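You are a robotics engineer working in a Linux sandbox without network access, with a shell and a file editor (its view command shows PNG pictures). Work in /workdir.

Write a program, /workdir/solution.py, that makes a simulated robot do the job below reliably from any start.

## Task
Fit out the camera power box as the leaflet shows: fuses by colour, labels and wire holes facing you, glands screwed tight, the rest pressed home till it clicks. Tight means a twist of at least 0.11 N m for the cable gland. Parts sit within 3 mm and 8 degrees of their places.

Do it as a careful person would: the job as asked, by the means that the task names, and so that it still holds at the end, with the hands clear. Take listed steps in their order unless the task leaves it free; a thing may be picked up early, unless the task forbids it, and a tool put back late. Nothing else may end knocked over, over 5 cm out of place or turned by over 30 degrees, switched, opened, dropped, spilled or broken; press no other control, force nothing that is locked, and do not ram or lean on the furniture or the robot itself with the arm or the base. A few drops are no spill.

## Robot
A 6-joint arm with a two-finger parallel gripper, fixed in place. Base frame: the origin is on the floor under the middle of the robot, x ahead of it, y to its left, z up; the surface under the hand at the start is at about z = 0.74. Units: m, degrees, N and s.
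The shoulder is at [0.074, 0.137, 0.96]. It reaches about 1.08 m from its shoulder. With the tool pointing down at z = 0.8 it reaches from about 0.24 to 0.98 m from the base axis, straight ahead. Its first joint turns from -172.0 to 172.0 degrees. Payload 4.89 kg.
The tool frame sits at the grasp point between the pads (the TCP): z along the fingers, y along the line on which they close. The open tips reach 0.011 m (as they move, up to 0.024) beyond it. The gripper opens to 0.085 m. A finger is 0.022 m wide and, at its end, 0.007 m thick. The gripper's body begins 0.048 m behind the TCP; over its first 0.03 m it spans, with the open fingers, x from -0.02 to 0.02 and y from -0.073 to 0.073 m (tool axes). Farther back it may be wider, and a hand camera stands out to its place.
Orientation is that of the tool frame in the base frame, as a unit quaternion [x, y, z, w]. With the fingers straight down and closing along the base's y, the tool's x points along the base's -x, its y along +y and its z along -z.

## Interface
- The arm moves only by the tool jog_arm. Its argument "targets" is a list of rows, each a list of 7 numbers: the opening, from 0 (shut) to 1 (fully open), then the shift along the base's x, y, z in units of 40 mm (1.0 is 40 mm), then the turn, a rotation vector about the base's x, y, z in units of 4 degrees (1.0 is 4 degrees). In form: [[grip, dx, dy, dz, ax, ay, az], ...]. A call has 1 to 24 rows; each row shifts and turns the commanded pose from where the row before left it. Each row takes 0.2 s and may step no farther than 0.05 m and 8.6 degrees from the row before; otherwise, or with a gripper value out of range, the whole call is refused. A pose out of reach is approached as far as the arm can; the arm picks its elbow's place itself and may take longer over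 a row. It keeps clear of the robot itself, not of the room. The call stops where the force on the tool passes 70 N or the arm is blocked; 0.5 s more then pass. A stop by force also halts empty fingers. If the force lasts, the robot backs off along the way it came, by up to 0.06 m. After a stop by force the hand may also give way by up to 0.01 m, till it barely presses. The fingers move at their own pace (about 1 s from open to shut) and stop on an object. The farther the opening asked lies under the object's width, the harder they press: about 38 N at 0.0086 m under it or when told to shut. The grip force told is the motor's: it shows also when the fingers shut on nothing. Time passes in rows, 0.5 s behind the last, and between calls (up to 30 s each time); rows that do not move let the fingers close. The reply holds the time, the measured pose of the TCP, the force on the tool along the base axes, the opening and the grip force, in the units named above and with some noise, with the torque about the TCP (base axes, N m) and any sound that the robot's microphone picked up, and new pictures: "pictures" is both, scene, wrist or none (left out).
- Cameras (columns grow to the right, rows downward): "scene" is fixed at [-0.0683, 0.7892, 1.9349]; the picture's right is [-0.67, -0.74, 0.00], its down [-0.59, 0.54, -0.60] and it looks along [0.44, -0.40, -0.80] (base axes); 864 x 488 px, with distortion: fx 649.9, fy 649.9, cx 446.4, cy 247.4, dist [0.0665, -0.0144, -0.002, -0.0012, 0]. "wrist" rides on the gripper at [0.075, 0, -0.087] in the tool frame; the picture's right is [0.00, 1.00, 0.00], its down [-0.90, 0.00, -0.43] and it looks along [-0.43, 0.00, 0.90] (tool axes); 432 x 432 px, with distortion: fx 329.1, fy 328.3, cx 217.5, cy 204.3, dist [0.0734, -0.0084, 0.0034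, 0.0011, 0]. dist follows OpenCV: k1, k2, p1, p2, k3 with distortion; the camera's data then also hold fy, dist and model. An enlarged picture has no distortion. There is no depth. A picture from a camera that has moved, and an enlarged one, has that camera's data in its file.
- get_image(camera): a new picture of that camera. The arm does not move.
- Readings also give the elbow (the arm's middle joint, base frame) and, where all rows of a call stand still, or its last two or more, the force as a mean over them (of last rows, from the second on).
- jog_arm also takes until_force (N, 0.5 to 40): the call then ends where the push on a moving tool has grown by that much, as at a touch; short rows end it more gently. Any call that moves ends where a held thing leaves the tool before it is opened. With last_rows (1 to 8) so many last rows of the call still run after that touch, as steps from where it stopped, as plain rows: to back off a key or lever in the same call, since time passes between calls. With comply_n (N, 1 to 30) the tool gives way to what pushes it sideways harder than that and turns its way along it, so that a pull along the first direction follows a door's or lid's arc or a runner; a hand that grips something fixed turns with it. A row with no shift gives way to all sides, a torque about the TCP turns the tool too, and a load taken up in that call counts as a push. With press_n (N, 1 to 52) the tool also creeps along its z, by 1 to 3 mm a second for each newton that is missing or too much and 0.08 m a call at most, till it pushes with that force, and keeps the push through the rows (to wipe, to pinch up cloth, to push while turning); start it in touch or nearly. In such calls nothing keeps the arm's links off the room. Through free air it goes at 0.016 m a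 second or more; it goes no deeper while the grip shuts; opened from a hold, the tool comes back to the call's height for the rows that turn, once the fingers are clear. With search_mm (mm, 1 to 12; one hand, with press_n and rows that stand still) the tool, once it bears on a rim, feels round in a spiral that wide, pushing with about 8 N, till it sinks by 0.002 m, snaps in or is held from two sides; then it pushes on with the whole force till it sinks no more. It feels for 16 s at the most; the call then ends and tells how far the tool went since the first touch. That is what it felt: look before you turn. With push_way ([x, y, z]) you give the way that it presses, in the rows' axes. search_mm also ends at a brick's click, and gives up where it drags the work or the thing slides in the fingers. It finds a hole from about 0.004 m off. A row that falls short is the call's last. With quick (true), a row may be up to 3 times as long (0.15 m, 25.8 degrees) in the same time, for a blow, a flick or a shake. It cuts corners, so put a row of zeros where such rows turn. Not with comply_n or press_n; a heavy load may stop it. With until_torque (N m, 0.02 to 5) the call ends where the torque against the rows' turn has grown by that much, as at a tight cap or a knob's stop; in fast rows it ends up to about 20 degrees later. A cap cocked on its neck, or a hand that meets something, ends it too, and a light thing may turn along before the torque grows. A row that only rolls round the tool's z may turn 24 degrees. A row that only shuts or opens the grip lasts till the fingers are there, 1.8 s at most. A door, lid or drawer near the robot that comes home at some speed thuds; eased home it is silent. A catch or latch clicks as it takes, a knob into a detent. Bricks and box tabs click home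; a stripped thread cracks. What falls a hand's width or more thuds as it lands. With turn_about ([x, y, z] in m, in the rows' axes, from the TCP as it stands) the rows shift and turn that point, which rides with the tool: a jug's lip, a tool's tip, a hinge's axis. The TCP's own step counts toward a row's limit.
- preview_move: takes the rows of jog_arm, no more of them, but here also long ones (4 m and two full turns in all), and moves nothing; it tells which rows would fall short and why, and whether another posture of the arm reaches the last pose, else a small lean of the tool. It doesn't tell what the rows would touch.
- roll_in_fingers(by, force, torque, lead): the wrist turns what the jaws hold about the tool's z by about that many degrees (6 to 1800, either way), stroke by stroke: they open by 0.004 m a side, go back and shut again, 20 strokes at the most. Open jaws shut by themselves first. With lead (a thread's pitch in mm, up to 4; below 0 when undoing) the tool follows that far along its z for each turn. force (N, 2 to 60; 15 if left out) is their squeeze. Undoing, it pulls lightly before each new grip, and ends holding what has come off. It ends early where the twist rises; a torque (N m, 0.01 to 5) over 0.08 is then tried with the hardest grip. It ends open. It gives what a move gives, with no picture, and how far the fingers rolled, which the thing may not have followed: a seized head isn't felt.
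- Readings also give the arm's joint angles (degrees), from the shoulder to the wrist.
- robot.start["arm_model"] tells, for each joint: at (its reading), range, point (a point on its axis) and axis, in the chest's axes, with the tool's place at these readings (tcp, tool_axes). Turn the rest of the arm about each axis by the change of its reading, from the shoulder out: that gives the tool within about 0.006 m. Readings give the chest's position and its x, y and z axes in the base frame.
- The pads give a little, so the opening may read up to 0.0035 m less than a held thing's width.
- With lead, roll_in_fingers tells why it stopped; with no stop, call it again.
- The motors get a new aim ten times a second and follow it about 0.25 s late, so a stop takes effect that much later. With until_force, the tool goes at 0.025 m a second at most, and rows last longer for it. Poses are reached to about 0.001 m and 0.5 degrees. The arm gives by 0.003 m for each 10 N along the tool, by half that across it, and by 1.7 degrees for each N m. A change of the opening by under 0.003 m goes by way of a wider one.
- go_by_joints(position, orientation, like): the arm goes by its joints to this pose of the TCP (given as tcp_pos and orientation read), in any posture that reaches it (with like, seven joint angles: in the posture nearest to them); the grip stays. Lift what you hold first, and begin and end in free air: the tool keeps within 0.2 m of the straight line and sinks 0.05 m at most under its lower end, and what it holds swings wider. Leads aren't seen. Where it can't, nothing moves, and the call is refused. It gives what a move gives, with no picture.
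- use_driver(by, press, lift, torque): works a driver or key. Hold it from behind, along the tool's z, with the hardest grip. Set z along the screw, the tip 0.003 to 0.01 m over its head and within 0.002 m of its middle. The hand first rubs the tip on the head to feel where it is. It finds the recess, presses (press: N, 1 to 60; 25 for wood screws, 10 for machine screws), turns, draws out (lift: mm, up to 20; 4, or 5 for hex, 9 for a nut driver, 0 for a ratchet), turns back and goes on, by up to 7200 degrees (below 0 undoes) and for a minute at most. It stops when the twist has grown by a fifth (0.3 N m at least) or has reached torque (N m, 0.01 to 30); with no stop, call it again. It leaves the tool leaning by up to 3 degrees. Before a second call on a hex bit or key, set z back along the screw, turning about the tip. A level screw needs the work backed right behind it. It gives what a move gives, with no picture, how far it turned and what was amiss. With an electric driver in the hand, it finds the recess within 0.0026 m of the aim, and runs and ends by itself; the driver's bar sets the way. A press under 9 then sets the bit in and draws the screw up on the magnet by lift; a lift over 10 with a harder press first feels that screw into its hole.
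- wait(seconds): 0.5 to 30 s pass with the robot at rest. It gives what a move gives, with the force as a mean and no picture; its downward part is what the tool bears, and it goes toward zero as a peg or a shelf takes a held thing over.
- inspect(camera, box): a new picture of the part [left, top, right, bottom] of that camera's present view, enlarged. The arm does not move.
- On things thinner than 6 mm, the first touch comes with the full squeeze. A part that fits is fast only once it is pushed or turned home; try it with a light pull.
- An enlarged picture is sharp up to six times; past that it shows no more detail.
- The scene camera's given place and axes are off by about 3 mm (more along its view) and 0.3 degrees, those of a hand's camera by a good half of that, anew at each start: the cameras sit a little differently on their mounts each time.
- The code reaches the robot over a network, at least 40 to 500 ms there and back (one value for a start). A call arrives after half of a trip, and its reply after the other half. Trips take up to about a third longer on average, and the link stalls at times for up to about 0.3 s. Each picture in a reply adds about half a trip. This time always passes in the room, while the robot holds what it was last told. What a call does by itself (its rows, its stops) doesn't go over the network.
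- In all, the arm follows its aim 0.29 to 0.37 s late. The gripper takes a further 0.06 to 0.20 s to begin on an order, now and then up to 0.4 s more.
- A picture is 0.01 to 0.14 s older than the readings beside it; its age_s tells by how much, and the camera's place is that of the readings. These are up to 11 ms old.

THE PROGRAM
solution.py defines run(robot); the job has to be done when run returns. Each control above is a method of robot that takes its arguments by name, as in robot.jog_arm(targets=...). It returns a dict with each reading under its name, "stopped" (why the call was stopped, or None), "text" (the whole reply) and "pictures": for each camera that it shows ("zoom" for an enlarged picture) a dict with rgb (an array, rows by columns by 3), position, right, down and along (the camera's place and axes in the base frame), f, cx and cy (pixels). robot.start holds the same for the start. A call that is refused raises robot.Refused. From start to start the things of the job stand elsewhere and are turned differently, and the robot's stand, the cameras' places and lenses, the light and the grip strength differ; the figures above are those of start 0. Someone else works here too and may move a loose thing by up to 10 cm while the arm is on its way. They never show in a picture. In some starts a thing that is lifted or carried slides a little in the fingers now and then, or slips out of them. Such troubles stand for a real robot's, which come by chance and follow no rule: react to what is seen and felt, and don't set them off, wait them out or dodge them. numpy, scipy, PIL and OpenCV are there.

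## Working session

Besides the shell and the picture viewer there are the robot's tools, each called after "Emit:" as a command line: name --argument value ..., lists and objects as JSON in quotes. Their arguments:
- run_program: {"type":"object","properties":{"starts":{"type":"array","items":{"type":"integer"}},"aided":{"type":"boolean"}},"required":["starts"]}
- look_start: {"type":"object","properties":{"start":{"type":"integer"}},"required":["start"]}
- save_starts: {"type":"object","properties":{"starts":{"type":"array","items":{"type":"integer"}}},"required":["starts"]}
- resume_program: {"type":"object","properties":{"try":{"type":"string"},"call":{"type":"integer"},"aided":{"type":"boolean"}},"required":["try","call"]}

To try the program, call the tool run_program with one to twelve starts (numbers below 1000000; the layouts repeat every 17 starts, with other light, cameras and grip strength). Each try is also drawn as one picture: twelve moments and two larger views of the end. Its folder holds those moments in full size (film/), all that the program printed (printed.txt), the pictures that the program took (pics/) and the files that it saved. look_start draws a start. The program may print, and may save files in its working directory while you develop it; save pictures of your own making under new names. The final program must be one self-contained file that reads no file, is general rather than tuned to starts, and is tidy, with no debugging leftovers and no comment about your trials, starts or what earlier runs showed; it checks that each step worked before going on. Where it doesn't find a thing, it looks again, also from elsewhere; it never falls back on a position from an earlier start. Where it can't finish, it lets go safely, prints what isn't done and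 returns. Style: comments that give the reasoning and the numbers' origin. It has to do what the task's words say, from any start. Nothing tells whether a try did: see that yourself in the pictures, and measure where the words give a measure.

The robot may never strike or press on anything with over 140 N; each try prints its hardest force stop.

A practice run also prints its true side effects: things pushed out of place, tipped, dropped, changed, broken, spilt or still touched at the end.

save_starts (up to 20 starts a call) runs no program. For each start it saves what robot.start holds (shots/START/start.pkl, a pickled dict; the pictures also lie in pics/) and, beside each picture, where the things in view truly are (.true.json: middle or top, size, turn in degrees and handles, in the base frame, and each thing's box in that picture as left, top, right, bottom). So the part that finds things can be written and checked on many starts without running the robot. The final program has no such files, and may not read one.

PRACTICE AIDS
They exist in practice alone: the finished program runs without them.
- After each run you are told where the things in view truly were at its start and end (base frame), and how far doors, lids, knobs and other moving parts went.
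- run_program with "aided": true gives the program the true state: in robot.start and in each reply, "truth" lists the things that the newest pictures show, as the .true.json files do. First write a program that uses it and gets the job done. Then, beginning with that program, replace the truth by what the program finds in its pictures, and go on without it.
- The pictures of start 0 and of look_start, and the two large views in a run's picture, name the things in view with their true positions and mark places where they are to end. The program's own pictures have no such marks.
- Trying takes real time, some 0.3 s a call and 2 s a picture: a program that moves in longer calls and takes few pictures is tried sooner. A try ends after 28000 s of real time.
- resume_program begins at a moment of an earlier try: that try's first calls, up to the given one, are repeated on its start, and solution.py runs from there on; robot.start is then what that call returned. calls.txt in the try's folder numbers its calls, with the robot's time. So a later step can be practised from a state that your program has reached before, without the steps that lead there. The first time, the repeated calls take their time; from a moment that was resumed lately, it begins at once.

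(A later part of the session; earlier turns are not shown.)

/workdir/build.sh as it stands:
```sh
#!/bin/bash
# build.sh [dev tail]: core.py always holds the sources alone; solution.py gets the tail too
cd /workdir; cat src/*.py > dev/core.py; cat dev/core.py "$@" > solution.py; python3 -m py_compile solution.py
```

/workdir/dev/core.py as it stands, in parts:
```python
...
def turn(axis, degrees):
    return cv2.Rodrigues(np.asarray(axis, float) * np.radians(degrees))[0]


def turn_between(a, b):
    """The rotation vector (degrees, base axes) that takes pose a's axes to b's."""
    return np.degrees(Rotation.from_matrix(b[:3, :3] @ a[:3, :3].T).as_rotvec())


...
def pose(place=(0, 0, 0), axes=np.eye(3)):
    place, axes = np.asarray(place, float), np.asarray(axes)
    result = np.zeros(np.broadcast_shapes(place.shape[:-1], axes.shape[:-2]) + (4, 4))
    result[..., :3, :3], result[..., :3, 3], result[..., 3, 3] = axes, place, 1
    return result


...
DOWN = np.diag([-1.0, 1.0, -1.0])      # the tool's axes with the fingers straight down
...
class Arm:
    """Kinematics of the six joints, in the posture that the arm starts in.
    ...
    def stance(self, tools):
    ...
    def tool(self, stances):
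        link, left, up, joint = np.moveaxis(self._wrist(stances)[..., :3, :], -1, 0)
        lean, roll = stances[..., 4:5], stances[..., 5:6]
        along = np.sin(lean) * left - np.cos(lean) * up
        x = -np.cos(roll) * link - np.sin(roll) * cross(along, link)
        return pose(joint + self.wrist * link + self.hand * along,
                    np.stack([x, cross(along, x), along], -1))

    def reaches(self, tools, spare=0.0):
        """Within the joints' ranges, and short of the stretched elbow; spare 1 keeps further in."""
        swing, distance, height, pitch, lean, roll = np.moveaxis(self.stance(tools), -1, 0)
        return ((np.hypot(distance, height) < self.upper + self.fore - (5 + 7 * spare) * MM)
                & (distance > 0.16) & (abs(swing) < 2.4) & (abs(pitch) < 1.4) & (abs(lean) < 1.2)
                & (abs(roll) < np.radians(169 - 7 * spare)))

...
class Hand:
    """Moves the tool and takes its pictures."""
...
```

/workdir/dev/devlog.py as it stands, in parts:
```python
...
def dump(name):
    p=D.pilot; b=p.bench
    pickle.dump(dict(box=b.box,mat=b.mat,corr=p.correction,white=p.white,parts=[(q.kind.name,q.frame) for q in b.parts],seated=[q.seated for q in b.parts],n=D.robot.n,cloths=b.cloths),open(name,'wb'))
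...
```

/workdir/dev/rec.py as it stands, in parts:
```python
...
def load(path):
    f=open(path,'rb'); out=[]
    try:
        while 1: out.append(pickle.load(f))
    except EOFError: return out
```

```bash
cd /workdir && cat src/55_scout* src/37_find*; cat dev/devlog.py; cat dev/lg.sh
```

```text
# --------------------------------------------------- finding the box and parts

LABELS = (-52, COLUMNS[2], BOARD_TOP)      # the middle of the board's two rows of labels


class Scout:
    """Looks for the box and the parts, and keeps the bench's record of them."""

    def __init__(self, pilot):
        self.pilot, self.fuse_kinds = pilot, []
        if not any(box is not None and self.calibrate(box) for box in map(rough_box, self.overviews())):
            raise Setback('the box was not found')
        self.bench = pilot.bench
        self.stock = {**STOCK, **Counter(self.fuse_kinds)}

    def overviews(self):
        """The first pictures, then more from on high with the arm swung to either side."""
        pilot = self.pilot
        yield from map(View, pilot.robot.start['pictures'].values())
        for swing in (0, 0.5, -0.5, 1.0):
            high = np.array([swing, 0.35, 0.4, 0, 0, 0])
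            pilot.follow(pilot.arm.tool(np.linspace(pilot.arm.stance(pilot.tool), high, 12)))
            for camera in ('wrist', 'scene'):
                yield View(pilot.robot.get_image(camera=camera)['pictures'][camera])

    def calibrate(self, box):
        """Looks at the board's labels from all round; False if the box is not there."""
        pilot, views, boxes = self.pilot, [], []
        bench = pilot.bench = Bench(box)
        # A pure shift tells the camera's roll from the box's turn, turns tell its
        # offsets from the box's, and near and far views tell its offsets from its tilt.
        for yaw, pitch, column, distance in (
                (0, 0, 100, 0.27), (0, 0, 332, 0.27), (80, 0, 216, 0.2), (0, 24, 216, 0.2),
                (0, -22, 216, 0.22), (-80, 0, 216, 0.2), (0, 10, 216, 0.48)):
            middle = bench.point(*LABELS)
            pilot.travel(pilot.vantages(middle, distance, [(column, 125)], yaw, pitch)[0])
            view = pilot.look(middle, (76 if views else 95) * MM)
            box = locate_labels(view, bench.box, 1 if views else 8)
            if box is not None:
                bench.box, bench.mat, views, boxes = box, box, views + [view], boxes + [box]
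        if len(views) < 5:
            return False
        pilot.correction, bench.box, misfit = calibrate(views, boxes)
        bench.mat = bench.box
        # The mat round the box is the white by which colours are judged.
        wide = pilot.look(window=(0, 0, 432, 432))
        mat = level_grid(bench.box, [-145, -130, -115, 115, 130], around(200, 10), 0).reshape(-1, 3)
        pilot.white = np.median(wide.sample(wide.rgb, mat[None, wide.shows(mat)])[0], 0)
        for view in views:
            view.frame, view.white = view.given @ pilot.correction, pilot.white
        labels = [level_grid(bench.box, LABEL_X + around(4, 1), y + around(9, 1), BOARD_TOP)
                  for y in COLUMNS]
        self.fuse_kinds = [max(FUSES.values(), key=lambda kind: sum(
            view.sample(view.paint(kind.paint), label).mean() for view in views)) for label in labels]
        return misfit < 0.3 * MM

    def track_box(self, point):
        """Looks at the labels, and the point, from the front; follows the box if it has moved."""
        pilot, bench = self.pilot, self.bench
        pilot.opening, box = OPEN, bench.box
        for distance, swing, reach in ((0.3, 2, 10), (0.5, 40, 110), (0.3, 3, 10)):
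            middle = apply(box, np.array(LABELS) * MM)
            pilot.travel(pilot.vantages((2 * middle + point) / 3, distance, [(216, 165)], 0)[0])
            view = self.look(middle, (70 + reach) * MM)
            found = locate_labels(view, box, swing, reach)
            if found is not None and reach == 10:
                box = refine(board_marks(), found, [view], (1.5, 0.8), resting(found))
                log('box', distance, (box - bench.box)[:3, 3] / MM, turn_between(bench.box, box)[2].round(2))
                moved = abs(placed(box, WALLS) - placed(bench.box, WALLS))[:, 0].max()
                if moved > 0.6 * MM:          # less is within the error of one picture
                    for part in bench.parts:
                        if part.seated:
                            part.frame = box @ inverse(bench.box) @ part.frame
                    bench.box = box
                return
            log('box lost', distance, found is None)
            box = box if found is None else found

    def missing(self, kind):
        return self.stock[kind] - sum(part.kind is kind for part in self.bench.parts)

    def screens(self, *but):
        """What may stand between the lens and a part."""
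        return np.vstack([placed(self.bench.box, WALLS)]
                         + [part.boxes for part in self.bench.parts if part not in but])

    def look(self, point, radius, *but):
        view = self.pilot.look(point, radius)
        view.blockers = np.vstack([view.blockers, self.screens(*but)])
        return view

    def scan(self, points, yaw=0, distance=0.45):
        """Two wide pictures from above each point: the halves of the view beyond the fingers."""
        pilot, views = self.pilot, []
        pilot.opening = OPEN
        for point in points:
            with suppress(Setback):
                pilot.travel(pilot.vantages(point, distance, [(216, 117)], yaw, 10)[0])
                views += [pilot.look(window=(left, 0, left + 235, 235)) for left in (0, 197)]
        return views

    def survey(self, again=0):
        """Scans the whole bench; when repeated, from other places."""
        ys = np.array([-390, -130, 130, 390] if again % 2 == 0 else [-500, -260, 0, 260, 500])
        points = apply(self.bench.mat, np.vstack([grid([-120], ys, [0]), grid([110], -ys, [0])]) * MM)
        views = self.scan(points, (0, 30, -30)[again % 3])
        self.bench.cloths = cloths(views, self.bench)
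        self.take_stock(views, 0.45 - 0.08 * min(again, 2))

    def take_stock(self, views, least):
        """Forgets parts that are gone, then measures blots stronger than `least` till none is missing."""
        for part in self.bench.loose():
            shown = [view for view in views if view.shows(part.corners).all()
                     and not behind(part.middle[None], view.eye, self.screens(part))[0]]
            if shown and max(agreement(part.kind, part.frame, [view])[1] for view in shown) < 0.5:
                self.bench.parts.remove(part)
        for kind in self.stock:
            tried = []
            for strength, place, eye in sightings(kind, views, self.bench) if self.missing(kind) > 0 else ():
                if strength < least or self.missing(kind) <= 0 or len(tried) > self.stock[kind] + 3:
                    break
                known = np.vstack([cuboids()] + [part.boxes for part in self.bench.parts])
                if not (behind(place[None] - 0.01 * (eye - place), eye, known)[0]
                        or any(np.linalg.norm(place - other) < kind.shape.radius for other in tried)):
                    tried.append(place)
                    with suppress(Setback):
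                        self.measure(kind, place)

    def find_again(self, part):
        """Looks for a part where it was last known, then round there, then everywhere."""
        kind, point = part.kind, part.middle
        self.bench.parts.remove(part)
        point[2] = min(point[2], self.bench.ground(point) + 25 * MM)
        with suppress(Setback):
            self.measure(kind, point, [part.frame])
        if self.missing(kind) > 0:
            self.take_stock(self.scan([point - 0.06 * X, point + 0.06 * X]), 0.4)
        if self.missing(kind) > 0:
            self.survey(1)

    def measure(self, kind, point, guesses=()):
        """Finds the part near the point from pairs of slanting views, and puts it on record."""
        pilot, radius, views, fits = self.pilot, kind.shape.radius, [], []
        pilot.opening = OPEN
        distance, column = (0.34, 105) if kind.large else (0.26, 60)
        # Glare can make one fuse look like another, and the red cap shares a fuse's colour.
        alike = [RED_CAP, *FUSES.values()]
        kinds = [other for other in alike if other in self.stock] if kind in alike else [kind]

        def dislike(eyes):
            """Views that something blocks, and views that have been had."""
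            samples = point + grid([-0.4, 0.4], [-0.4, 0.4], [0]) * radius
            return (sum(12 * behind(eyes, sample, self.screens()) for sample in samples)
                    + sum(ramp(angle(eyes - point, view.eye - point), 30, 0) * 30 for view in views))

        for _ in range(3):
            for tool in pilot.vantages(point, distance, [(column, 175), (432 - column, 175)],
                                       pilot.heading(), stubborn=0.1, dislike=dislike):
                pilot.travel(tool)
                views.append(self.look(point, 1.3 * radius + 14 * MM))
            fits = sorted([(*fit, other) for other in kinds for fit in identify(
                other, views, point, self.bench, guesses if other is kind else ())],
                key=lambda fit: -fit[0])
            if not fits or fits[0][0] < 0.5:
                return
            merit, frame, kind = fits[0]
            point, guesses = apply(frame, kind.shape.middle), [frame]
            rival = max([m for m, f, other in fits if other is not kind or kind.apart(f, frame) > 25],
                        default=0)
            log('measure', kind.name, len(views), round(merit, 2), round(merit - rival, 2), apply(inverse(self.bench.box), point) / MM, round(angle(frame[:3, 2], Z)))
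            if merit > 0.78 and merit - rival > 0.035:
                break
        if merit > 0.68:
            self.bench.parts.append(Part(kind, self.settled(kind, frame, views)))

    def settled(self, kind, frame, views):
        """A part that lies all but flat on the ground lies quite flat."""
        shape = kind.shape
        if kind.folds == 12:        # a cap's roll is free: make its x axis level
            frame = frame @ pose(axes=turn(Z, np.degrees(np.arctan2(-frame[2, 0], frame[2, 1]))))
        up = max(np.vstack([frame[:3, :3].T, -frame[:3, :3].T]), key=lambda axis: axis[2])
        corners = apply(frame, shape.corners)
        if (angle(up, Z) < (1.5 if kind.large else 4.5)
                and (corners[:, 2] - self.bench.ground(corners)).min() < 2 * MM):
            frame = turned_about(apply(frame, shape.middle), righting(up)) @ frame
            frame = refine(shape, frame, views, (1, 0.7), belief(frame, (5, 5, 5), (0.01, 0.01, 10)))
        return frame


def outline_scores(kind, orientations, view, point, axes):
    """How well the paint round the point matches the silhouette, by orientation and by shift."""
    shape = kind.shape
    cell = 1.2 * shape.step
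    half = int(shape.radius / cell) + 4
    size, steps = 2 * half + 1, around((2 * half - 3) * cell, cell)
    table = (point + grid(steps, steps) @ axes[:2]).reshape(len(steps), len(steps), 3)
    paint = view.sample(blurred(view.paint(kind.paint), 0.4 * cell / view.pixel_size(point)), table)
    windows = np.lib.stride_tricks.sliding_window_view(paint, (size, size))
    local = np.float32(axes @ orientations.reshape(-1, 3, 3))

    def silhouettes(name):
        faces = shape.faces[shape.paints == name].T
        cells = np.int32(local[:, :2] @ np.float32((faces[:3] - shape.middle[:, None]) / cell) + half + 0.5)
        index = (np.arange(len(local))[:, None] * size + cells[:, 0]) * size + cells[:, 1]
        strip = np.zeros((len(local) * size, size), np.float32)
        strip.flat[index[local[:, 2] @ np.float32(faces[3:]) > 0]] = 1
        return cv2.morphologyEx(strip, cv2.MORPH_CLOSE, np.ones((3, 3)))

    inside = silhouettes(kind.paint)
    # Paint is wanted just inside the outline and not just outside it.
    weights = (inside - 0.9 * blurred(inside, 2.0)) * np.maximum(inside, 1 - silhouettes('any'))
    weights, inside = weights.reshape(len(local), -1), inside.reshape(len(local), -1)
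    scores = weights / (dot(weights, inside)[:, None] + 1e-6) @ windows.reshape(-1, size * size).T
    return scores.reshape(*orientations.shape[:2], *windows.shape[:2]), steps[half:-half]


def rough_fits(kind, views, point):
    """Likely poses from two views. A shift across both lines of sight is the same in both."""
    sights = [unit(view.eye - point) for view in views]
    across = unit(cross(*sights))
    axes = [np.array([across, cross(sight, across), sight]) for sight in sights]
    (first, shifts), (second, _) = (outline_scores(kind, kind.orientations, view, point, frame)
                                    for view, frame in zip(views, axes))
    both, fits = (first.max(3) + second.max(3)) / 2, []
    merit = both.max((1, 2))
    for up in np.argsort(-merit - 0.15 * kind.square)[:7]:
        if merit[up] < max(0.2, 0.6 * merit.max()):
            continue
        yaw, row = np.unravel_index(both[up].argmax(), both[up].shape)
        normals, sums = np.zeros((3, 3)), np.zeros(3)
        for view, scores, frame in zip(views, (first, second), axes):
            ray = unit(point + shifts[[row, scores[up, yaw, row].argmax()]] @ frame[:2] - view.eye)
            normals += np.eye(3) - np.outer(ray, ray)
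            sums += view.eye - ray * (ray @ view.eye)
        rotation = kind.orientations[up, yaw]
        fits.append(pose(np.linalg.solve(normals, sums) - rotation @ kind.shape.middle, rotation))
    return fits


def agreement(kind, frame, views):
    """The shares of the model's edges and of its paint that the pictures confirm."""
    totals = np.zeros((2, 2))
    for view in views:
        eye = apply(inverse(frame), view.eye)
        points, sideways, clear = kind.shape.seen_edges(eye)
        points, sideways = apply(frame, points), sideways @ frame[:3, :3].T
        slack = 0.25 * MM + 1.5 * view.pixel_size(points.mean(0))
        offsets, steps = view.edge_offsets(points, sideways, 2 * slack)
        weights = view.shows(points) * np.where(clear, 1, 0.5)
        totals[0] += weights @ (ramp(steps, 0.05, 0.35) * np.exp(-(offsets / slack) ** 2)), weights.sum()
        points, paints, facing = kind.shape.seen_faces(eye)
        points = apply(frame, points)
        weights = facing * view.shows(points)
        for paint in set(paints) - {'any'}:
            mine = paints == paint
            found = view.sample(view.paint(kind.paint if paint == 'other' else paint), points[None, mine])[0]
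            # Labels, holes and plugs are small but tell which way round the part is.
            share = weights[mine] * (1 if paint == kind.paint else 2)
            totals[1] += share @ (1 - found if paint == 'other' else found), share.sum()
    return totals[:, 0] / (totals[:, 1] + 2)


def merit_of(kind, frame, views):
    """The grey cap is so like the mat that a true fit of it confirms a tenth less."""
    return agreement(kind, frame, views).mean() * (1.1 if kind is GREY_CAP else 1)


def within(limits, frame, points, inset=1):
    """Whether the points lie over an area (mm) of the frame."""
    x, y, _ = apply(inverse(frame), points).T / MM
    return ((x > limits[0] + inset) & (x < limits[1] - inset)
            & (y > limits[2] + inset) & (y < limits[3] - inset))


def identify(kind, views, point, bench, guesses=()):
    """Poses of a part of this kind near the point, each with its merit, the best first."""
    shape = kind.shape

    def fitted(frame, reaches):
        frame = refine(shape, frame, views, np.array(reaches) * (shape.step / MM) ** 0.5, loose(frame))
        corners = apply(frame, shape.corners)
        sunk = (bench.ground(corners) - corners[:, 2]).max()
        known = any(np.linalg.norm(apply(frame, shape.middle) - part.middle) < 4.5 * MM
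                    for part in bench.parts)
        unlikely = 0.3 * ramp(sunk, 1.5 * MM, 5 * MM) + 0.5 * known + 0.06 * (frame[2, 2] < -0.7)
        return merit_of(kind, frame, views) - unlikely, frame

    def ranked(fits):
        return sorted(fits, key=lambda fit: -fit[0])

    fits = ranked([fitted(frame, (3, 2.5, 2, 1.5, 1))
                   for frame in [*guesses, *rough_fits(kind, views[-2:], point)]])
    if fits:
        fits += [fitted(fits[0][1] @ other, (1.5, 1, 0.7)) for other in kind.lookalikes]
    return ranked(fits)


def follow_slide(kind, frame, view, closing, grounded):
    """The share of a held part's edges that the view confirms, and the part's pose.

    It can slide and turn in the pads' plane; while grounded, only on the level. One
    picture tells depth to 0.5 mm at best, so the old pose stands unless a change is plain.
    """
    shape, middle = kind.shape, apply(frame, kind.shape.middle)
    across = unit(cross(closing, Z if grounded else view.eye - middle))
    axes = np.c_[across, closing, cross(across, closing)]

    def fitted(start, *trusts):
        for trust in trusts:
            shifts, twist = ((1, 0.3, 0.1), 1) if grounded else ((trust, 0.3, trust), min(5 * trust, 4))
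            start = refine(shape, start, [view], (1.5, 1, 0.7, 0.5), belief(start, shifts, (2, twist, 2), axes))
        return agreement(kind, start, [view])[0], start

    edges, found = fitted(frame, 0.3)
    if edges < 0.75:
        starts = [shifted(turned_about(middle, turn(closing, twist)) @ frame, slide * across)
                  for slide, twist in grid(around(6 * MM, 1.5 * MM), around(10, 10))]
        other, slid = max((fitted(start, 1, 2) for start in starts), key=lambda fit: fit[0])
        if other > max(edges + 0.4 * (1 - edges), 0.65):
            edges, found = other, slid
    moved = np.linalg.norm(apply(found, shape.middle) - middle)
    if edges < 0.65 or (moved < 0.5 * MM and kind.apart(found, frame) < 2.5 and not grounded):
        return edges, frame
    return fitted(found, *[min(moved / MM, 3)] * 2)


def cloths(views, bench):
    """Cuboids over the wide green and yellow patches outside the box."""
    table = level_grid(bench.mat, np.arange(TABLE[0], 400, 5), np.arange(*TABLE[2:4], 5), 5)
    covered = np.zeros(table.shape[:2], bool)
    for view in views:
        paint = view.sample(view.paint('green') + view.paint('yellow'), table) * view.frames(table)
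        _, labels, stats, _ = cv2.connectedComponentsWithStats(np.uint8(paint > 0.5))
        covered |= (labels > 0) & (stats[labels, cv2.CC_STAT_AREA] > 200)    # over 50 square cm
    cells = table[::3, ::3][covered[::3, ::3]]
    cells = cells[~within(BOX, bench.box, cells, -20)]
    return placed(pose(cells), cuboids(span(0, 0, 15, 15, -13, 20))).reshape(-1, 5, 3)


def sightings(kind, views, bench):
    """Blots of the kind's paint and outline, as (strength, place, eye), the strongest first."""
    cell, found = 2.5, []
    xs, ys = np.arange(TABLE[0], 300, cell), np.arange(TABLE[2] + 15, TABLE[3] - 15, cell)
    table = level_grid(bench.mat, xs, ys, kind.shape.middle[2] / MM - 4)
    width = np.sort(kind.body[4])[:2].mean() / MM / cell       # half the blot's width, in cells
    for view in views:
        pixels = np.float32(view.project(table))
        paint = cv2.remap(view.paint(kind.paint), pixels, None, cv2.INTER_LINEAR)
        blot = blurred(paint, 0.8 * width) - blurred(paint, 2.2 * width)
        peaks = (blot > 0.15) & (blot == cv2.dilate(blot, np.ones((int(2 * width) | 1,) * 2)))
        # More of the paint all round means a cloth or the board rather than a part.
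        crowding = cv2.blur(paint, (int(12 * width),) * 2)[peaks]
        for place, crowd in zip(table[peaks], crowding):
            sight = unit(view.eye - place)
            axes = np.array([unit(cross(X, sight)), unit(cross(sight, cross(X, sight))), sight])
            scores, shifts = outline_scores(kind, kind.orientations[kind.square], view, place, axes)
            best = np.unravel_index(scores.argmax(), scores.shape)
            # The part is where the ray through the blot first comes near the ground.
            ray = view.hit(view.project(place + shifts[list(best[2:])] @ axes[:2]),
                           place[2] + np.arange(64, -7, -2)[:, None] * MM)
            place = ray[np.argmax(ray[:, 2] - bench.ground(ray) < kind.shape.middle[2])]
            if view.shows(place[None])[0] and within(TABLE, bench.mat, place):
                found.append((scores.max() - 0.5 * crowd - 0.15 * within(BOX, bench.box, place),
                              place, view.eye))
    return sorted(found, key=lambda sighting: -sighting[0])




# dev: log() that writes to the try's log and keeps overlays
import sys,pickle,os,traceback,re,time; sys.path.insert(0,'/workdir/dev'); from rec import Rec
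np.set_printoptions(precision=2,suppress=True,linewidth=200)
class D: robot=None; h=None; n=0; start=int((re.findall(r'start(\d+)',os.getcwd()) or [0])[-1])
def dump(name):
    p=D.pilot; b=p.bench
    pickle.dump(dict(box=b.box,mat=b.mat,corr=p.correction,white=p.white,parts=[(q.kind.name,q.frame) for q in b.parts],seated=[q.seated for q in b.parts],n=D.robot.n,cloths=b.cloths),open(name,'wb'))
def log(*a):
    if a[0]=='SURVEY done':
        D.h=a[1]; sc=D.h.scout; dump('state.pkl'); a=(a[0],{k.name:sc.missing(k) for k in sc.stock if sc.missing(k)})
    if a[0]=='MOVE': os.makedirs('st',exist_ok=True); dump(f'st/{D.robot.n}.pkl'); a=(*a,f'#{D.robot.n}')
    if a[0]=='SETBACK': a=(*a,f'#{D.robot.n}')
    if len(a)>2 and isinstance(a[2],View):
        tag,part,view,frame=a[:4]; D.n+=1; tool=D.pilot.tool
        im=np.uint8(view.rgb)[:,:,::-1].copy(); p,_,c=part.kind.shape.seen_edges(apply(inverse(frame),view.eye)); p=apply(frame,p)
        for (u,v) in view.project(p[view.shows(p)]): cv2.circle(im,(int(round(u*8)),int(round(v*8))),8,(0,255,255),-1,cv2.LINE_AA,3)
        os.makedirs('ov',exist_ok=True); cv2.imwrite(f'ov/{D.robot.n:04d}_{tag.strip("?")}.jpg',im)
        pickle.dump((tag,D.robot.n,part.kind.name,part.frame,frame,tool,view.blockers),open('fits.pkl','ab'))
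        d=(apply(frame,part.kind.shape.middle)-part.middle)@tool[:3,:3]/MM
        a=(tag,part.kind.name,f'#{D.robot.n}','d',d,'r',turn_between(part.frame,frame)@tool[:3,:3],np.array(a[4:]))
    D.robot.log(*a)
_pi=Pilot.__init__
def _init(s,robot): D.pilot=s; _pi(s,robot)
Pilot.__init__=_init
_run=run
def run(robot):
    D.robot=Rec(robot); t=time.process_time()
    try: _run(D.robot)
    except Exception: log(traceback.format_exc()); print('CRASH',traceback.format_exc()[-200:])
    log('END cpu',round(time.process_time()-t))
#!/bin/bash
# lg.sh RUN START [from-pattern] : the log from a pattern on, shortened
sed -n "/${3:-SURVEY done}/,\$p" /workdir/runs/$1_start$2/log.txt | sed -e "s/jog_arm //; s/'rows': /r/; s/'d': //; s/'until_force': /uf/; s/, / /g; s/  */ /g"
```

```bash
cd /workdir && cat dev/rec.py; grep -n -B8 -A3 "arm stopped" runs/009_start8/log.txt | head -60 | cut -c1-260; ls runs/009_start8
```

```text
"dev: records all calls, replies and pictures of a try"
import pickle, cv2, time, numpy as np
class Rec:
    def __init__(s,robot):
        s._r=robot; s.start=robot.start; s.Refused=robot.Refused; s.n=0; s.f=open('log.txt','w',buffering=1); s.p=open('rec.pkl','wb'); s.truth={}; s.last=None
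        pickle.dump(('start',{},robot.start),s.p)
    def log(s,*a): print(*a,file=s.f)
    def __getattr__(s,name):
        def call(**k):
            r=getattr(s._r,name)(**k); s.n+=1; s.last=r
            pickle.dump((name,k,r),s.p); s.p.flush()
            if 'tcp_pos' in r and name not in('inspect','get_image'):
                extra=[l for l in r['text'].split('\n') if l and not l.startswith(('time_s','tcp_pos','orientation','force:','torque:','width','grip_force','joint angles','elbow','chest','joints allow','truth','mean force'))]
                o={a:(np.round(b,2).tolist()) for a,b in k.items() if a!='targets'}
                if 'targets' in k: o['rows']=len(k['targets']); o['d']=(np.sum(k['targets'],0)[1:4]*40).round(1).tolist()
                s.log(f"  #{s.n} {name} t={r['time_s']} {o} p={np.round(np.array(r['tcp_pos'])*1e3,1).tolist()} F={r.get('mean force',r['force'])} w={r['width']*1e3:.1f} g={r['grip_force']} {r['stopped'] or ''} {extra or ''}")
            return r
        return call
def load(path):
    f=open(path,'rb'); out=[]
    try:
        while 1: out.append(pickle.load(f))
    except EOFError: return out
144-  #176 jog_arm t=462.5 {'rows': 7, 'd': [-0.4, -0.2, 49.4]} p=[689.5, 173.9, 852.0] F=[-0.18, 0.28, 0.22] w=32.3 g=0.1  
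145-  #178 jog_arm t=466.3 {'rows': 11, 'd': [-15.0, 71.6, 110.4]} p=[674.0, 245.3, 962.7] F=[-0.35, -0.07, 0.26] w=85.3 g=0.1  
146-box 0.3 [-0.48  0.07 -0.  ] -0.06
147-seated gland #180 d [ 0.38  1.05 -0.53] r [ 0.21  0.   -7.05] [0.8  0.98]
148-SEATED gland -55.8 [0.17 0.85 0.53] [-0.22  0.02  7.12] 0.8 0.98 -0.0
149-PROUD gland 0.5 True 
150-MOVE purple fuse True 20.4 60.0 30.0 [ 0.   19.89 29.11] #180
151-  #181 jog_arm t=472.7 {'rows': 21, 'd': [-129.4, 309.1, -113.2]} p=[550.0, 547.3, 850.5] F=[0.4, 0.5, -0.8] w=24.2 g=0.1  ["out of reach, approached as far as the arm can: row 19 (row 19: the arm would meet the robot's body; short by 0.008 m and 3.0 degre
152:SETBACK the arm stopped on its way #181
153-  #182 jog_arm t=477.9 {'rows': 21, 'd': [141.9, -246.4, 106.6]} p=[691.6, 301.3, 956.1] F=[-0.26, 0.19, -0.12] w=84.7 g=0.2  
154-box 0.3 [-0.02 -0.18  0.  ] -0.02
155-  #184 jog_arm t=481.0 {'rows': 7, 'd': [-139.9, 131.1, -78.6]} p=[551.8, 433.2, 877.0] F=[-0.23, 0.79, -0.36] w=84.7 g=0.1  
156-  #186 jog_arm t=484.1 {'rows': 8, 'd': [-0.7, 221.3, -0.4]} p=[551.0, 653.9, 877.2] F=[-0.05, 0.55, 0.2] w=84.7 g=0.1  
157-measure purple fuse 2 0.89 0.13 [-193.74  314.87   -5.15] 91
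158-MOVE purple fuse True 20.4 60.0 30.0 [ 0.   19.89 29.11] #187
159-  #188 jog_arm t=490.6 {'rows': 24, 'd': [-6.1, -99.5, -27.7]} p=[546.9, 556.4, 895.0] F=[-0.6, -0.2, -0.5] w=24.3 g=0.1  ["out of reach, approached as far as the arm can: row 21 (row 21: the arm would meet the robot's body; short by 0.002 m and 3.0 degree
160:SETBACK the arm stopped on its way #188
161-  #189 jog_arm t=495.8 {'rows': 21, 'd': [145.0, -255.5, 62.1]} p=[691.5, 300.1, 957.3] F=[-0.04, -0.28, 0.24] w=85.0 g=0.1  
162-box 0.3 [-0.09 -0.17 -0.  ] -0.02
163-  #191 jog_arm t=498.9 {'rows': 7, 'd': [-139.5, 132.4, -79.5]} p=[551.9, 432.3, 876.0] F=[-0.55, 0.46, 0.25] w=85.0 g=0.0  
164-  #193 jog_arm t=502.0 {'rows': 8, 'd': [-1.3, 222.3, 0.3]} p=[550.1, 655.0, 876.7] F=[0.2, 0.62, 0.21] w=85.0 g=0.1  
165-measure purple fuse 2 0.89 0.12 [-193.68  314.86   -5.56] 91
166-MOVE purple fuse True 20.4 60.0 30.0 [ 0.   19.89 29.11] #194
167-  #195 jog_arm t=508.7 {'rows': 24, 'd': [-5.1, -100.5, -27.0]} p=[546.7, 554.7, 863.5] F=[-0.1, 0.2, 1.0] w=24.1 g=0.0  ["out of reach, approached as far as the arm can: row 22 (row 22: the arm would meet the robot's body; short by 0.012 m and 0.0 degrees
168:SETBACK the arm stopped on its way #195
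169-  #196 jog_arm t=513.9 {'rows': 21, 'd': [145.2, -253.8, 93.6]} p=[691.2, 301.7, 957.2] F=[-0.17, 0.12, 0.38] w=85.1 g=0.2  
170-box 0.3 [-0.07  0.06 -0.  ] -0.02
171-  #198 jog_arm t=516.9 {'rows': 7, 'd': [-139.7, 130.6, -80.1]} p=[551.4, 431.8, 877.4] F=[-0.51, 0.58, -0.15] w=85.1 g=0.0  
--
231-  #252 jog_arm t=622.4 {'until_force': 2, 'rows': 13, 'd': [0.6, 1.0, -10.0]} p=[670.2, 645.1, 765.2] F=[0.1, -0.6, 1.0] w=19.0 g=24.9 stopped in row 7: the force on the tool changed by as much as was asked; the commanded pose now lies on the row's line, a
232-  #253 jog_arm t=623.8 {'rows': 1, 'd': [0.0, 0.0, 0.0]} p=[670.1, 645.1, 765.1] F=[-0.03, 0.13, -0.13] w=24.2 g=0.1  
233-  #254 jog_arm t=626.6 {'rows': 9, 'd': [0.6, 1.0, 87.1]} p=[670.7, 645.5, 852.9] F=[-0.27, -0.02, 0.33] w=24.2 g=0.0  
234-  #255 jog_arm t=629.6 {'rows': 10, 'd': [-68.8, 74.1, 34.6]} p=[601.5, 720.2, 887.7] F=[0.02, 0.34, -0.06] w=85.2 g=0.2  
235-  #257 jog_arm t=632.8 {'rows': 8, 'd': [109.9, -192.1, -25.9]} p=[711.1, 529.1, 861.7] F=[-0.02, -0.69, -0.16] w=85.2 g=0.0  
236-measure orange fuse 2 0.86 0.1 [-90.66 419.39  -5.28] 90
237-MOVE orange fuse True 20.5 60.0 30.0 [ -0.   -19.89  29.11] #258
238-  #259 jog_arm t=638.6 {'rows': 21, 'd': [-63.3, 129.4, -12.2]} p=[651.8, 652.5, 893.5] F=[0.5, 0.4, 0.5] w=24.1 g=0.0  ["out of reach, approached as far as the arm can: row 18 (row 18: the arm would meet the robot's body; short by 0.006 m and 3.0 degrees)
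239:SETBACK the arm stopped on its way #259
240-  #260 jog_arm t=643.8 {'rows': 21, 'd': [40.1, -360.6, 63.6]} p=[691.8, 292.3, 956.5] F=[-0.49, -0.14, 0.25] w=85.1 g=0.1  
241-box 0.3 [-0.09 -0.06 -0.  ] -0.03
242-  #262 jog_arm t=647.3 {'rows': 9, 'd': [0.6, 254.3, -73.7]} p=[693.8, 546.4, 882.7] F=[0.07, 0.54, 0.06] w=85.1 g=0.0  
243-  #264 jog_arm t=650.4 {'rows': 8, 'd': [-110.5, 192.9, -16.8]} p=[582.5, 738.4, 866.0] F=[-0.19, 0.39, 0.05] w=85.1 g=0.0  
244-measure orange fuse 2 0.81 0.07 [-90.79 419.44  -4.76] 89
245-MOVE orange fuse True 20.5 60.0 30.0 [ -0.   -19.89  29.11] #265
246-  #266 jog_arm t=656.2 {'rows': 21, 'd': [65.3, -79.8, -16.4]} p=[647.4, 661.1, 895.1] F=[-0.1, -1.3, 0.5] w=24.6 g=0.0  ["out of reach, approached as far as the arm can: row 18 (row 18: the arm would meet the robot's body; short by 0.003 m and 4.0 degrees
247:SETBACK the arm stopped on its way #266
248-  #267 jog_arm t=661.4 {'rows': 21, 'd': [44.5, -369.2, 62.0]} p=[691.8, 291.6, 957.8] F=[-0.43, 0.13, 0.13] w=84.8 g=0.1  
249-box 0.3 [-0.13  0.04 -0.  ] -0.01
250-  #269 jog_arm t=664.9 {'rows': 9, 'd': [1.3, 255.0, -74.8]} p=[694.1, 546.6, 882.1] F=[0.05, 0.61, 0.29] w=84.8 g=0.0  
251-  #271 jog_arm t=668.0 {'rows': 8, 'd': [-111.2, 192.5, -15.9]} p=[581.2, 739.0, 866.2] F=[-0.42, 0.77, 0.0] w=84.8 g=0.0  
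252-measure orange fuse 2 0.84 0.08 [-90.79 419.24  -4.94] 89
253-MOVE orange fuse True 20.5 60.0 30.0 [ 0.   19.89 29.11] #272
254-  #273 jog_arm t=673.8 {'rows': 21, 'd': [66.4, -80.4, -16.7]} p=[648.1, 660.6, 895.0] F=[-0.6, -0.2, -0.2] w=23.9 g=0.1  ["out of reach, approached as far as the arm can: row 18 (row 18: the arm would meet the robot's body; short by 0.003 m and 3.0 degree
255:SETBACK the arm stopped on its way #273
256-  #274 jog_arm t=679.0 {'rows': 21, 'd': [43.8, -368.7, 62.1]} p=[691.6, 292.1, 957.7] F=[-0.45, 0.19, 0.23] w=85.1 g=0.1  
257-box 0.3 [ 0.03  0.03 -0.  ] -0.01
258-  #276 jog_arm t=682.5 {'rows': 9, 'd': [1.0, 254.2, -74.7]} p=[692.8, 545.0, 882.0] F=[0.11, 0.76, -0.15] w=85.1 g=0.0  
259-  #278 jog_arm t=685.7 {'rows': 8, 'd': [-109.8, 193.9, -15.6]} p=[580.9, 739.6, 866.0] F=[-0.32, 0.56, 0.09] w=85.1 g=0.1  
260-measure orange fuse 2 0.84 0.08 [-90.67 419.24  -4.91] 90
261-MOVE orange fuse True 20.5 60.0 30.0 [ 0.   19.89 29.11] #279
calls.txt
film
film.png
fits.pkl
log.txt
ov
pics
printed.txt
rec.pkl
solution.py
st
state.pkl
```

```bash
cd /workdir && export OMP_NUM_THREADS=1 OPENBLAS_NUM_THREADS=1 && cat > dev/selfc.py <<'E'
import sys,glob,re,pickle; sys.path.insert(0,'/workdir/dev')
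from core import *
from rec import load
np.set_printoptions(precision=1,suppress=True,linewidth=200)
ok=[];bad=[]
for d in sorted(glob.glob('/workdir/runs/00[789]_start*')):
    R=load(d+'/rec.pkl'); arm=Arm(R[0][2])
    for n,(name,k,r) in enumerate(R):
        if name=='jog_arm':
            T=pose(r['tcp_pos'],Rotation.from_quat(r['orientation']).as_matrix()); s=arm.stance(T)
            row=(d[14:],n,np.array(r['joint angles']),s,T)
            if 'out of reach' in r['text']:
                bad.append(row); print(d[14:],n,row[2],np.degrees(s[[0,3,4,5]]),s[1:3]*1e3,re.findall(r'\(row \d+: (.*?)\)',r['text'])[0][:70])
            else: ok.append(row)
pickle.dump((ok,bad),open('/tmp/selfc.pkl','wb'))
E
python3 dev/selfc.py | awk 'NR%2==1'; python3 -c "
import pickle,numpy as np
s=pickle.load(open('/workdir/shots/0/start.pkl','rb'))
for k,v in s['arm_model'].items(): print(k,v)
"
```

```text
009_start10 445 [  52.3   28.6    0.   127.4  164.9  147.  -102.6] [  52.3    8.9  -57.  -102.5] [362.8  14.9] the arm would meet the robot's body; short by 0.015 m and 3.0 degrees
009_start10 459 [ 53.2  29.3   0.  126.8 166.7 147.8 -99.8] [ 53.2  10.7 -57.8 -99.8] [366.7  12.2] the arm would meet the robot's body; short by 0.014 m and 3.0 degrees
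009_start10 473 [ 53.3  29.5   0.  126.7 166.8 148.2 -99.7] [ 53.4  10.5 -58.2 -99.7] [367.5  10.9] the arm would meet the robot's body; short by 0.014 m and 3.0 degrees
009_start10 487 [ 53.4  29.3   0.  126.6 166.3 147.8 -99.3] [ 53.4  10.6 -57.9 -99.4] [367.7  12.7] the arm would meet the robot's body; short by 0.014 m and 3.0 degrees
009_start10 501 [ 53.3  24.3   0.  126.2 160.4 148.  -98.7] [ 53.3   9.9 -58.1 -98.7] [367.9  45.7] the arm would meet the robot's body; short by 0.003 m and 3.0 degrees
009_start10 515 [ 53.3  29.    0.  126.4 165.  148.  -98.4] [ 53.4   9.7 -58.1 -98.4] [369.   15.3] the arm would meet the robot's body; short by 0.016 m and 4.0 degrees
009_start8 181 [ 53.8  50.6   0.   81.8 138.6 148.5 -95.6] [ 53.8   6.  -58.6 -95.5] [618.3   5.3] the arm would meet the robot's body; short by 0.008 m and 3.0 degrees
009_start8 195 [ 54.4  50.    0.   81.  137.2 149.  -95.6] [ 54.5   6.1 -59.1 -95.4] [621.7  16.6] the arm would meet the robot's body; short by 0.012 m and 0.0 degrees
009_start8 266 [  53.    66.     0.    43.7  121.4  147.8 -100.3] [  53.    11.7  -57.9 -100.2] [757.4  40.8] the arm would meet the robot's body; short by 0.003 m and 4.0 degrees
009_start8 280 [  52.9   66.1    0.    43.5  121.3  147.8 -100.3] [  52.9   11.5  -57.8 -100. ] [758.3  40.9] the arm would meet the robot's body; short by 0.003 m and 4.0 degrees
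009_start8 294 [  52.9   65.8    0.    43.8  121.   147.5 -100.3] [  52.9   11.4  -57.5 -100.4] [756.6  41.9] the arm would meet the robot's body; short by 0.003 m and 3.0 degrees
009_start8 308 [  52.9   65.7    0.    44.5  122.2  147.6 -100.9] [  52.9   12.   -57.6 -100.8] [755.4  39.8] the arm would meet the robot's body; short by 0.003 m and 3.0 degrees
009_start8 322 [  52.9   66.1    0.    43.4  120.8  147.8 -100. ] [  52.9   11.4  -57.9 -100.1] [758.   40.7] the arm would meet the robot's body; short by 0.003 m and 4.0 degrees
009_start8 336 [  52.9   65.9    0.    43.7  121.2  147.8 -100.4] [  52.9   11.5  -57.7 -100.5] [757.1  41.5] the arm would meet the robot's body; short by 0.003 m and 3.0 degrees
at [-5.94, -6.1, 0.0, 105.31, 99.21, 90.0, -5.96]
range [[-170.0, 170.0], [-95.0, 112.0], [0.0, 0.0], [2.0, 164.0], [-66.0, 273.0], [-170.0, 170.0], [-175.0, 175.0]]
point [[0.06, 0.0, 0.0], [0.0743, 0.1373, 0.0], [0.0743, 0.1373, 0.0], [0.0158, 0.0116, 0.4226], [0.4007, -0.0284, 0.3598], [0.4138, 0.0979, 0.3598], [0.5133, 0.0876, 0.2599]]
axis [[0.0, 0.0, 1.0], [0.1034, 0.9946, 0.0], [0.0, 0.0, 0.0], [0.1034, 0.9946, 0.0], [-0.1034, -0.9946, 0.0], [-0.9946, 0.1034, 0.0], [0.0, 0.0, -1.0]]
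slides [False, False, False, False, False, False, False]
tcp [0.5133, 0.0876, 0.1178]
tool_axes [[-1.0, -0.0004, 0.0], [-0.0004, 1.0, 0.0], [0.0, 0.0, -1.0]]
```

```bash
cd /workdir && cat > dev/prev.py <<'E'

import pickle,re
def run(robot):
    hand=Hand(robot); arm=hand.arm; out=[]
    s0=arm.stance(hand.tool)
    def preview(stances):
        tools=arm.tool(np.array(stances)); rows=[]; last=hand.tool
        for t in tools:
            rows.append(hand.row(t[:3,3]-last[:3,3],turn_between(last,t))); last=t
        try: return robot.preview_move(targets=rows)['text']
        except robot.Refused as e: return 'REFUSED '+str(e)
    for roll in range(-165,166,15):
        for sign in (-1,1):
            a=np.array([0,0.55,0.15,0,0,np.radians(roll)])
            st=[(s0+a)/2,a]+[a+[0,0,0,0,sign*np.radians(l),0] for l in range(40,78,2)]
            out.append(('grid',np.array(st),preview(st)))
    rng=np.random.default_rng(0); n=0
    while n<700:
        tilt=rng.uniform(25,72); az=rng.uniform(0,360); r=rng.uniform(0,360)
        T=pose([rng.uniform(0.3,0.95),rng.uniform(-0.6,0.8),rng.uniform(0.75,0.9)],turn(turn(Z,az)@X,tilt)@turn(Z,r)@DOWN)
        if not arm.reaches(T): continue
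        n+=1; st=np.linspace(s0,arm.stance(T),7)[1:]
        out.append(('rand',st,preview(st)))
    pickle.dump(out,open('prev.pkl','wb'))
E
./build.sh dev/prev.py
```

```text
(no output)
```

Emit:
run_program --starts '[0]'

```text
start 0: the program ran to its end; ended at 171 s after 747 calls; force stops 0; side effects: none; picture: runs/010_start0/film.png
truly, at the start (base frame, m): standby battery middle [0.463, -0.197, 0.778], turned 5.0 degrees; purple blade fuse middle [0.445, 0.32, 0.751], turned 6.0 degrees; green terminal block middle [0.776, 0.525, 0.748], turned -2.0 degrees; orange blade fuse middle [0.605, 0.478, 0.751], turned -126.0 degrees; green terminal block middle [0.414, 0.38, 0.751], turned 165.0 degrees; red blade fuse middle [0.459, 0.388, 0.751], turned -30.0 degrees; green terminal block middle [0.478, 0.499, 0.759], turned -100.0 degrees; purple blade fuse middle [0.588, 0.437, 0.751], turned -76.0 degrees; green terminal block middle [0.473, 0.348, 0.759], turned -12.0 degrees; pink blade fuse middle [0.475, 0.455, 0.751], turned -151.0 degrees; green terminal block middle [0.409, 0.503, 0.751], turned -86.0 degrees; plug-in relay middle [0.606, 0.385, 0.764], turned -6.0 degrees; plug-in relay middle [0.504, 0.643, 0.756], turned -31.0 degrees; surge guard middle [0.655, 0.619, 0.761], turned -74.0 degrees; fuse cover middle [0.7, 0.44, 0.762], turned -90.0 degrees; red terminal cap middle [0.584, -0.027, 0.755], turned 35.0 degrees
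truly, at the end (base frame, m): standby battery middle [0.463, -0.197, 0.778], turned 5.0 degrees; purple blade fuse middle [0.445, 0.32, 0.751], turned 6.0 degrees; green terminal block middle [0.776, 0.525, 0.748], turned -2.0 degrees; orange blade fuse middle [0.605, 0.478, 0.751], turned -126.0 degrees; green terminal block middle [0.414, 0.38, 0.751], turned 165.0 degrees; red blade fuse middle [0.459, 0.388, 0.751], turned -30.0 degrees; green terminal block middle [0.478, 0.499, 0.759], turned -100.0 degrees; purple blade fuse middle [0.588, 0.437, 0.751], turned -76.0 degrees; green terminal block middle [0.473, 0.348, 0.759], turned -12.0 degrees; pink blade fuse middle [0.475, 0.455, 0.751], turned -151.0 degrees; green terminal block middle [0.409, 0.503, 0.751], turned -86.0 degrees; plug-in relay middle [0.606, 0.385, 0.764], turned -6.0 degrees; plug-in relay middle [0.504, 0.643, 0.756], turned -31.0 degrees; surge guard middle [0.655, 0.619, 0.761], turned -74.0 degrees; fuse cover middle [0.7, 0.44, 0.762], turned -90.0 degrees; red terminal cap middle [0.584, -0.027, 0.755], turned 35.0 degrees
```

```bash
cd /workdir && cat > /tmp/a.py <<'E'
import pickle,re,numpy as np
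np.set_printoptions(precision=0,suppress=True,linewidth=200)
o=pickle.load(open('runs/010_start0/prev.pkl','rb'))
print(o[0][2][:300]); print(o[8][2][:600])
for k,st,t in o:
    m=re.search(r'row (\d+): ([^;]*)',t) or re.search(r'rows? (\d+)(.{0,60})',t)
    if k=='grid' and m:
        i=int(m.group(1))-1; print(np.degrees(st[i][[5,4]]),m.group(2)[:50],end=' | ')
print()
for k,st,t in o:
    m=re.search(r'row (\d+): ([^;]*)',t) or re.search(r'rows? (\d+)(.{0,60})',t)
    if k=='rand' and m:
        print(m.group(1),np.degrees(st[-1][[0,3,4,5]]),st[-1][1:3]*1e3,m.group(2)[:50])
E
python3 /tmp/a.py
```

```text
every row is in reach
would fall short: row 12, 13, 14, 15, 16, 17, 18, 19, 20, 21 (row 12: the arm would meet the robot's body; short by 0.005 m and 1.0 degrees; no clear posture reaches the last pose from here; it does with the tool turned by [-7.0, -3.0, 13.0] degrees about the base axes)
[-150.  -62.] the arm would meet the robot's body | [-135.  -58.] the arm would meet the robot's body | [-120.  -58.] the arm would meet the robot's body | [-105.  -58.] the arm would meet the robot's body | [-90. -62.] the arm would meet the robot's body | [-75. -68.] the arm would meet the robot's body | [-60. -76.] the arm would meet the robot's body | [ 30. -60.] the arm would meet the robot's body | [ 45. -58.] the arm would meet the robot's body | [ 60. -58.] the arm would meet the robot's body | [ 75. -58.] the arm would meet the robot's body | [ 90. -62.] the arm would meet the robot's body | [105. -70.] the arm would meet the robot's body | [120. -76.] the arm would meet the robot's body | 
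6 [  -5.   19.  -65. -141.] [ 769. -118.] the arm would meet the robot's body
6 [ -8.  -2. -68.  42.] [618.  -1.] the arm would meet the robot's body
6 [-66.  58.  -7.  30.] [ 179. -119.] the arm would meet the robot's body
6 [-40.  -6. -66.  69.] [441.  -7.] the arm would meet the robot's body
6 [ -4.   5. -65.  96.] [347. -59.] the arm would meet the robot's body
6 [ 33. -25. -68.  91.] [706. -64.] the arm would meet the robot's body
6 [ 45.  57. -43.  99.] [ 191. -110.] the arm would meet the robot's body
6 [-113.  -29.   65.  -23.] [177.  31.] the arm would meet the robot's body
6 [ 30.  23. -64.  48.] [659. -33.] the arm would meet the robot's body
6 [-23.  22. -60.  45.] [592. -11.] the arm would meet the robot's body
6 [ 11. -12. -57.  44.] [719.  34.] the arm would meet the robot's body
```

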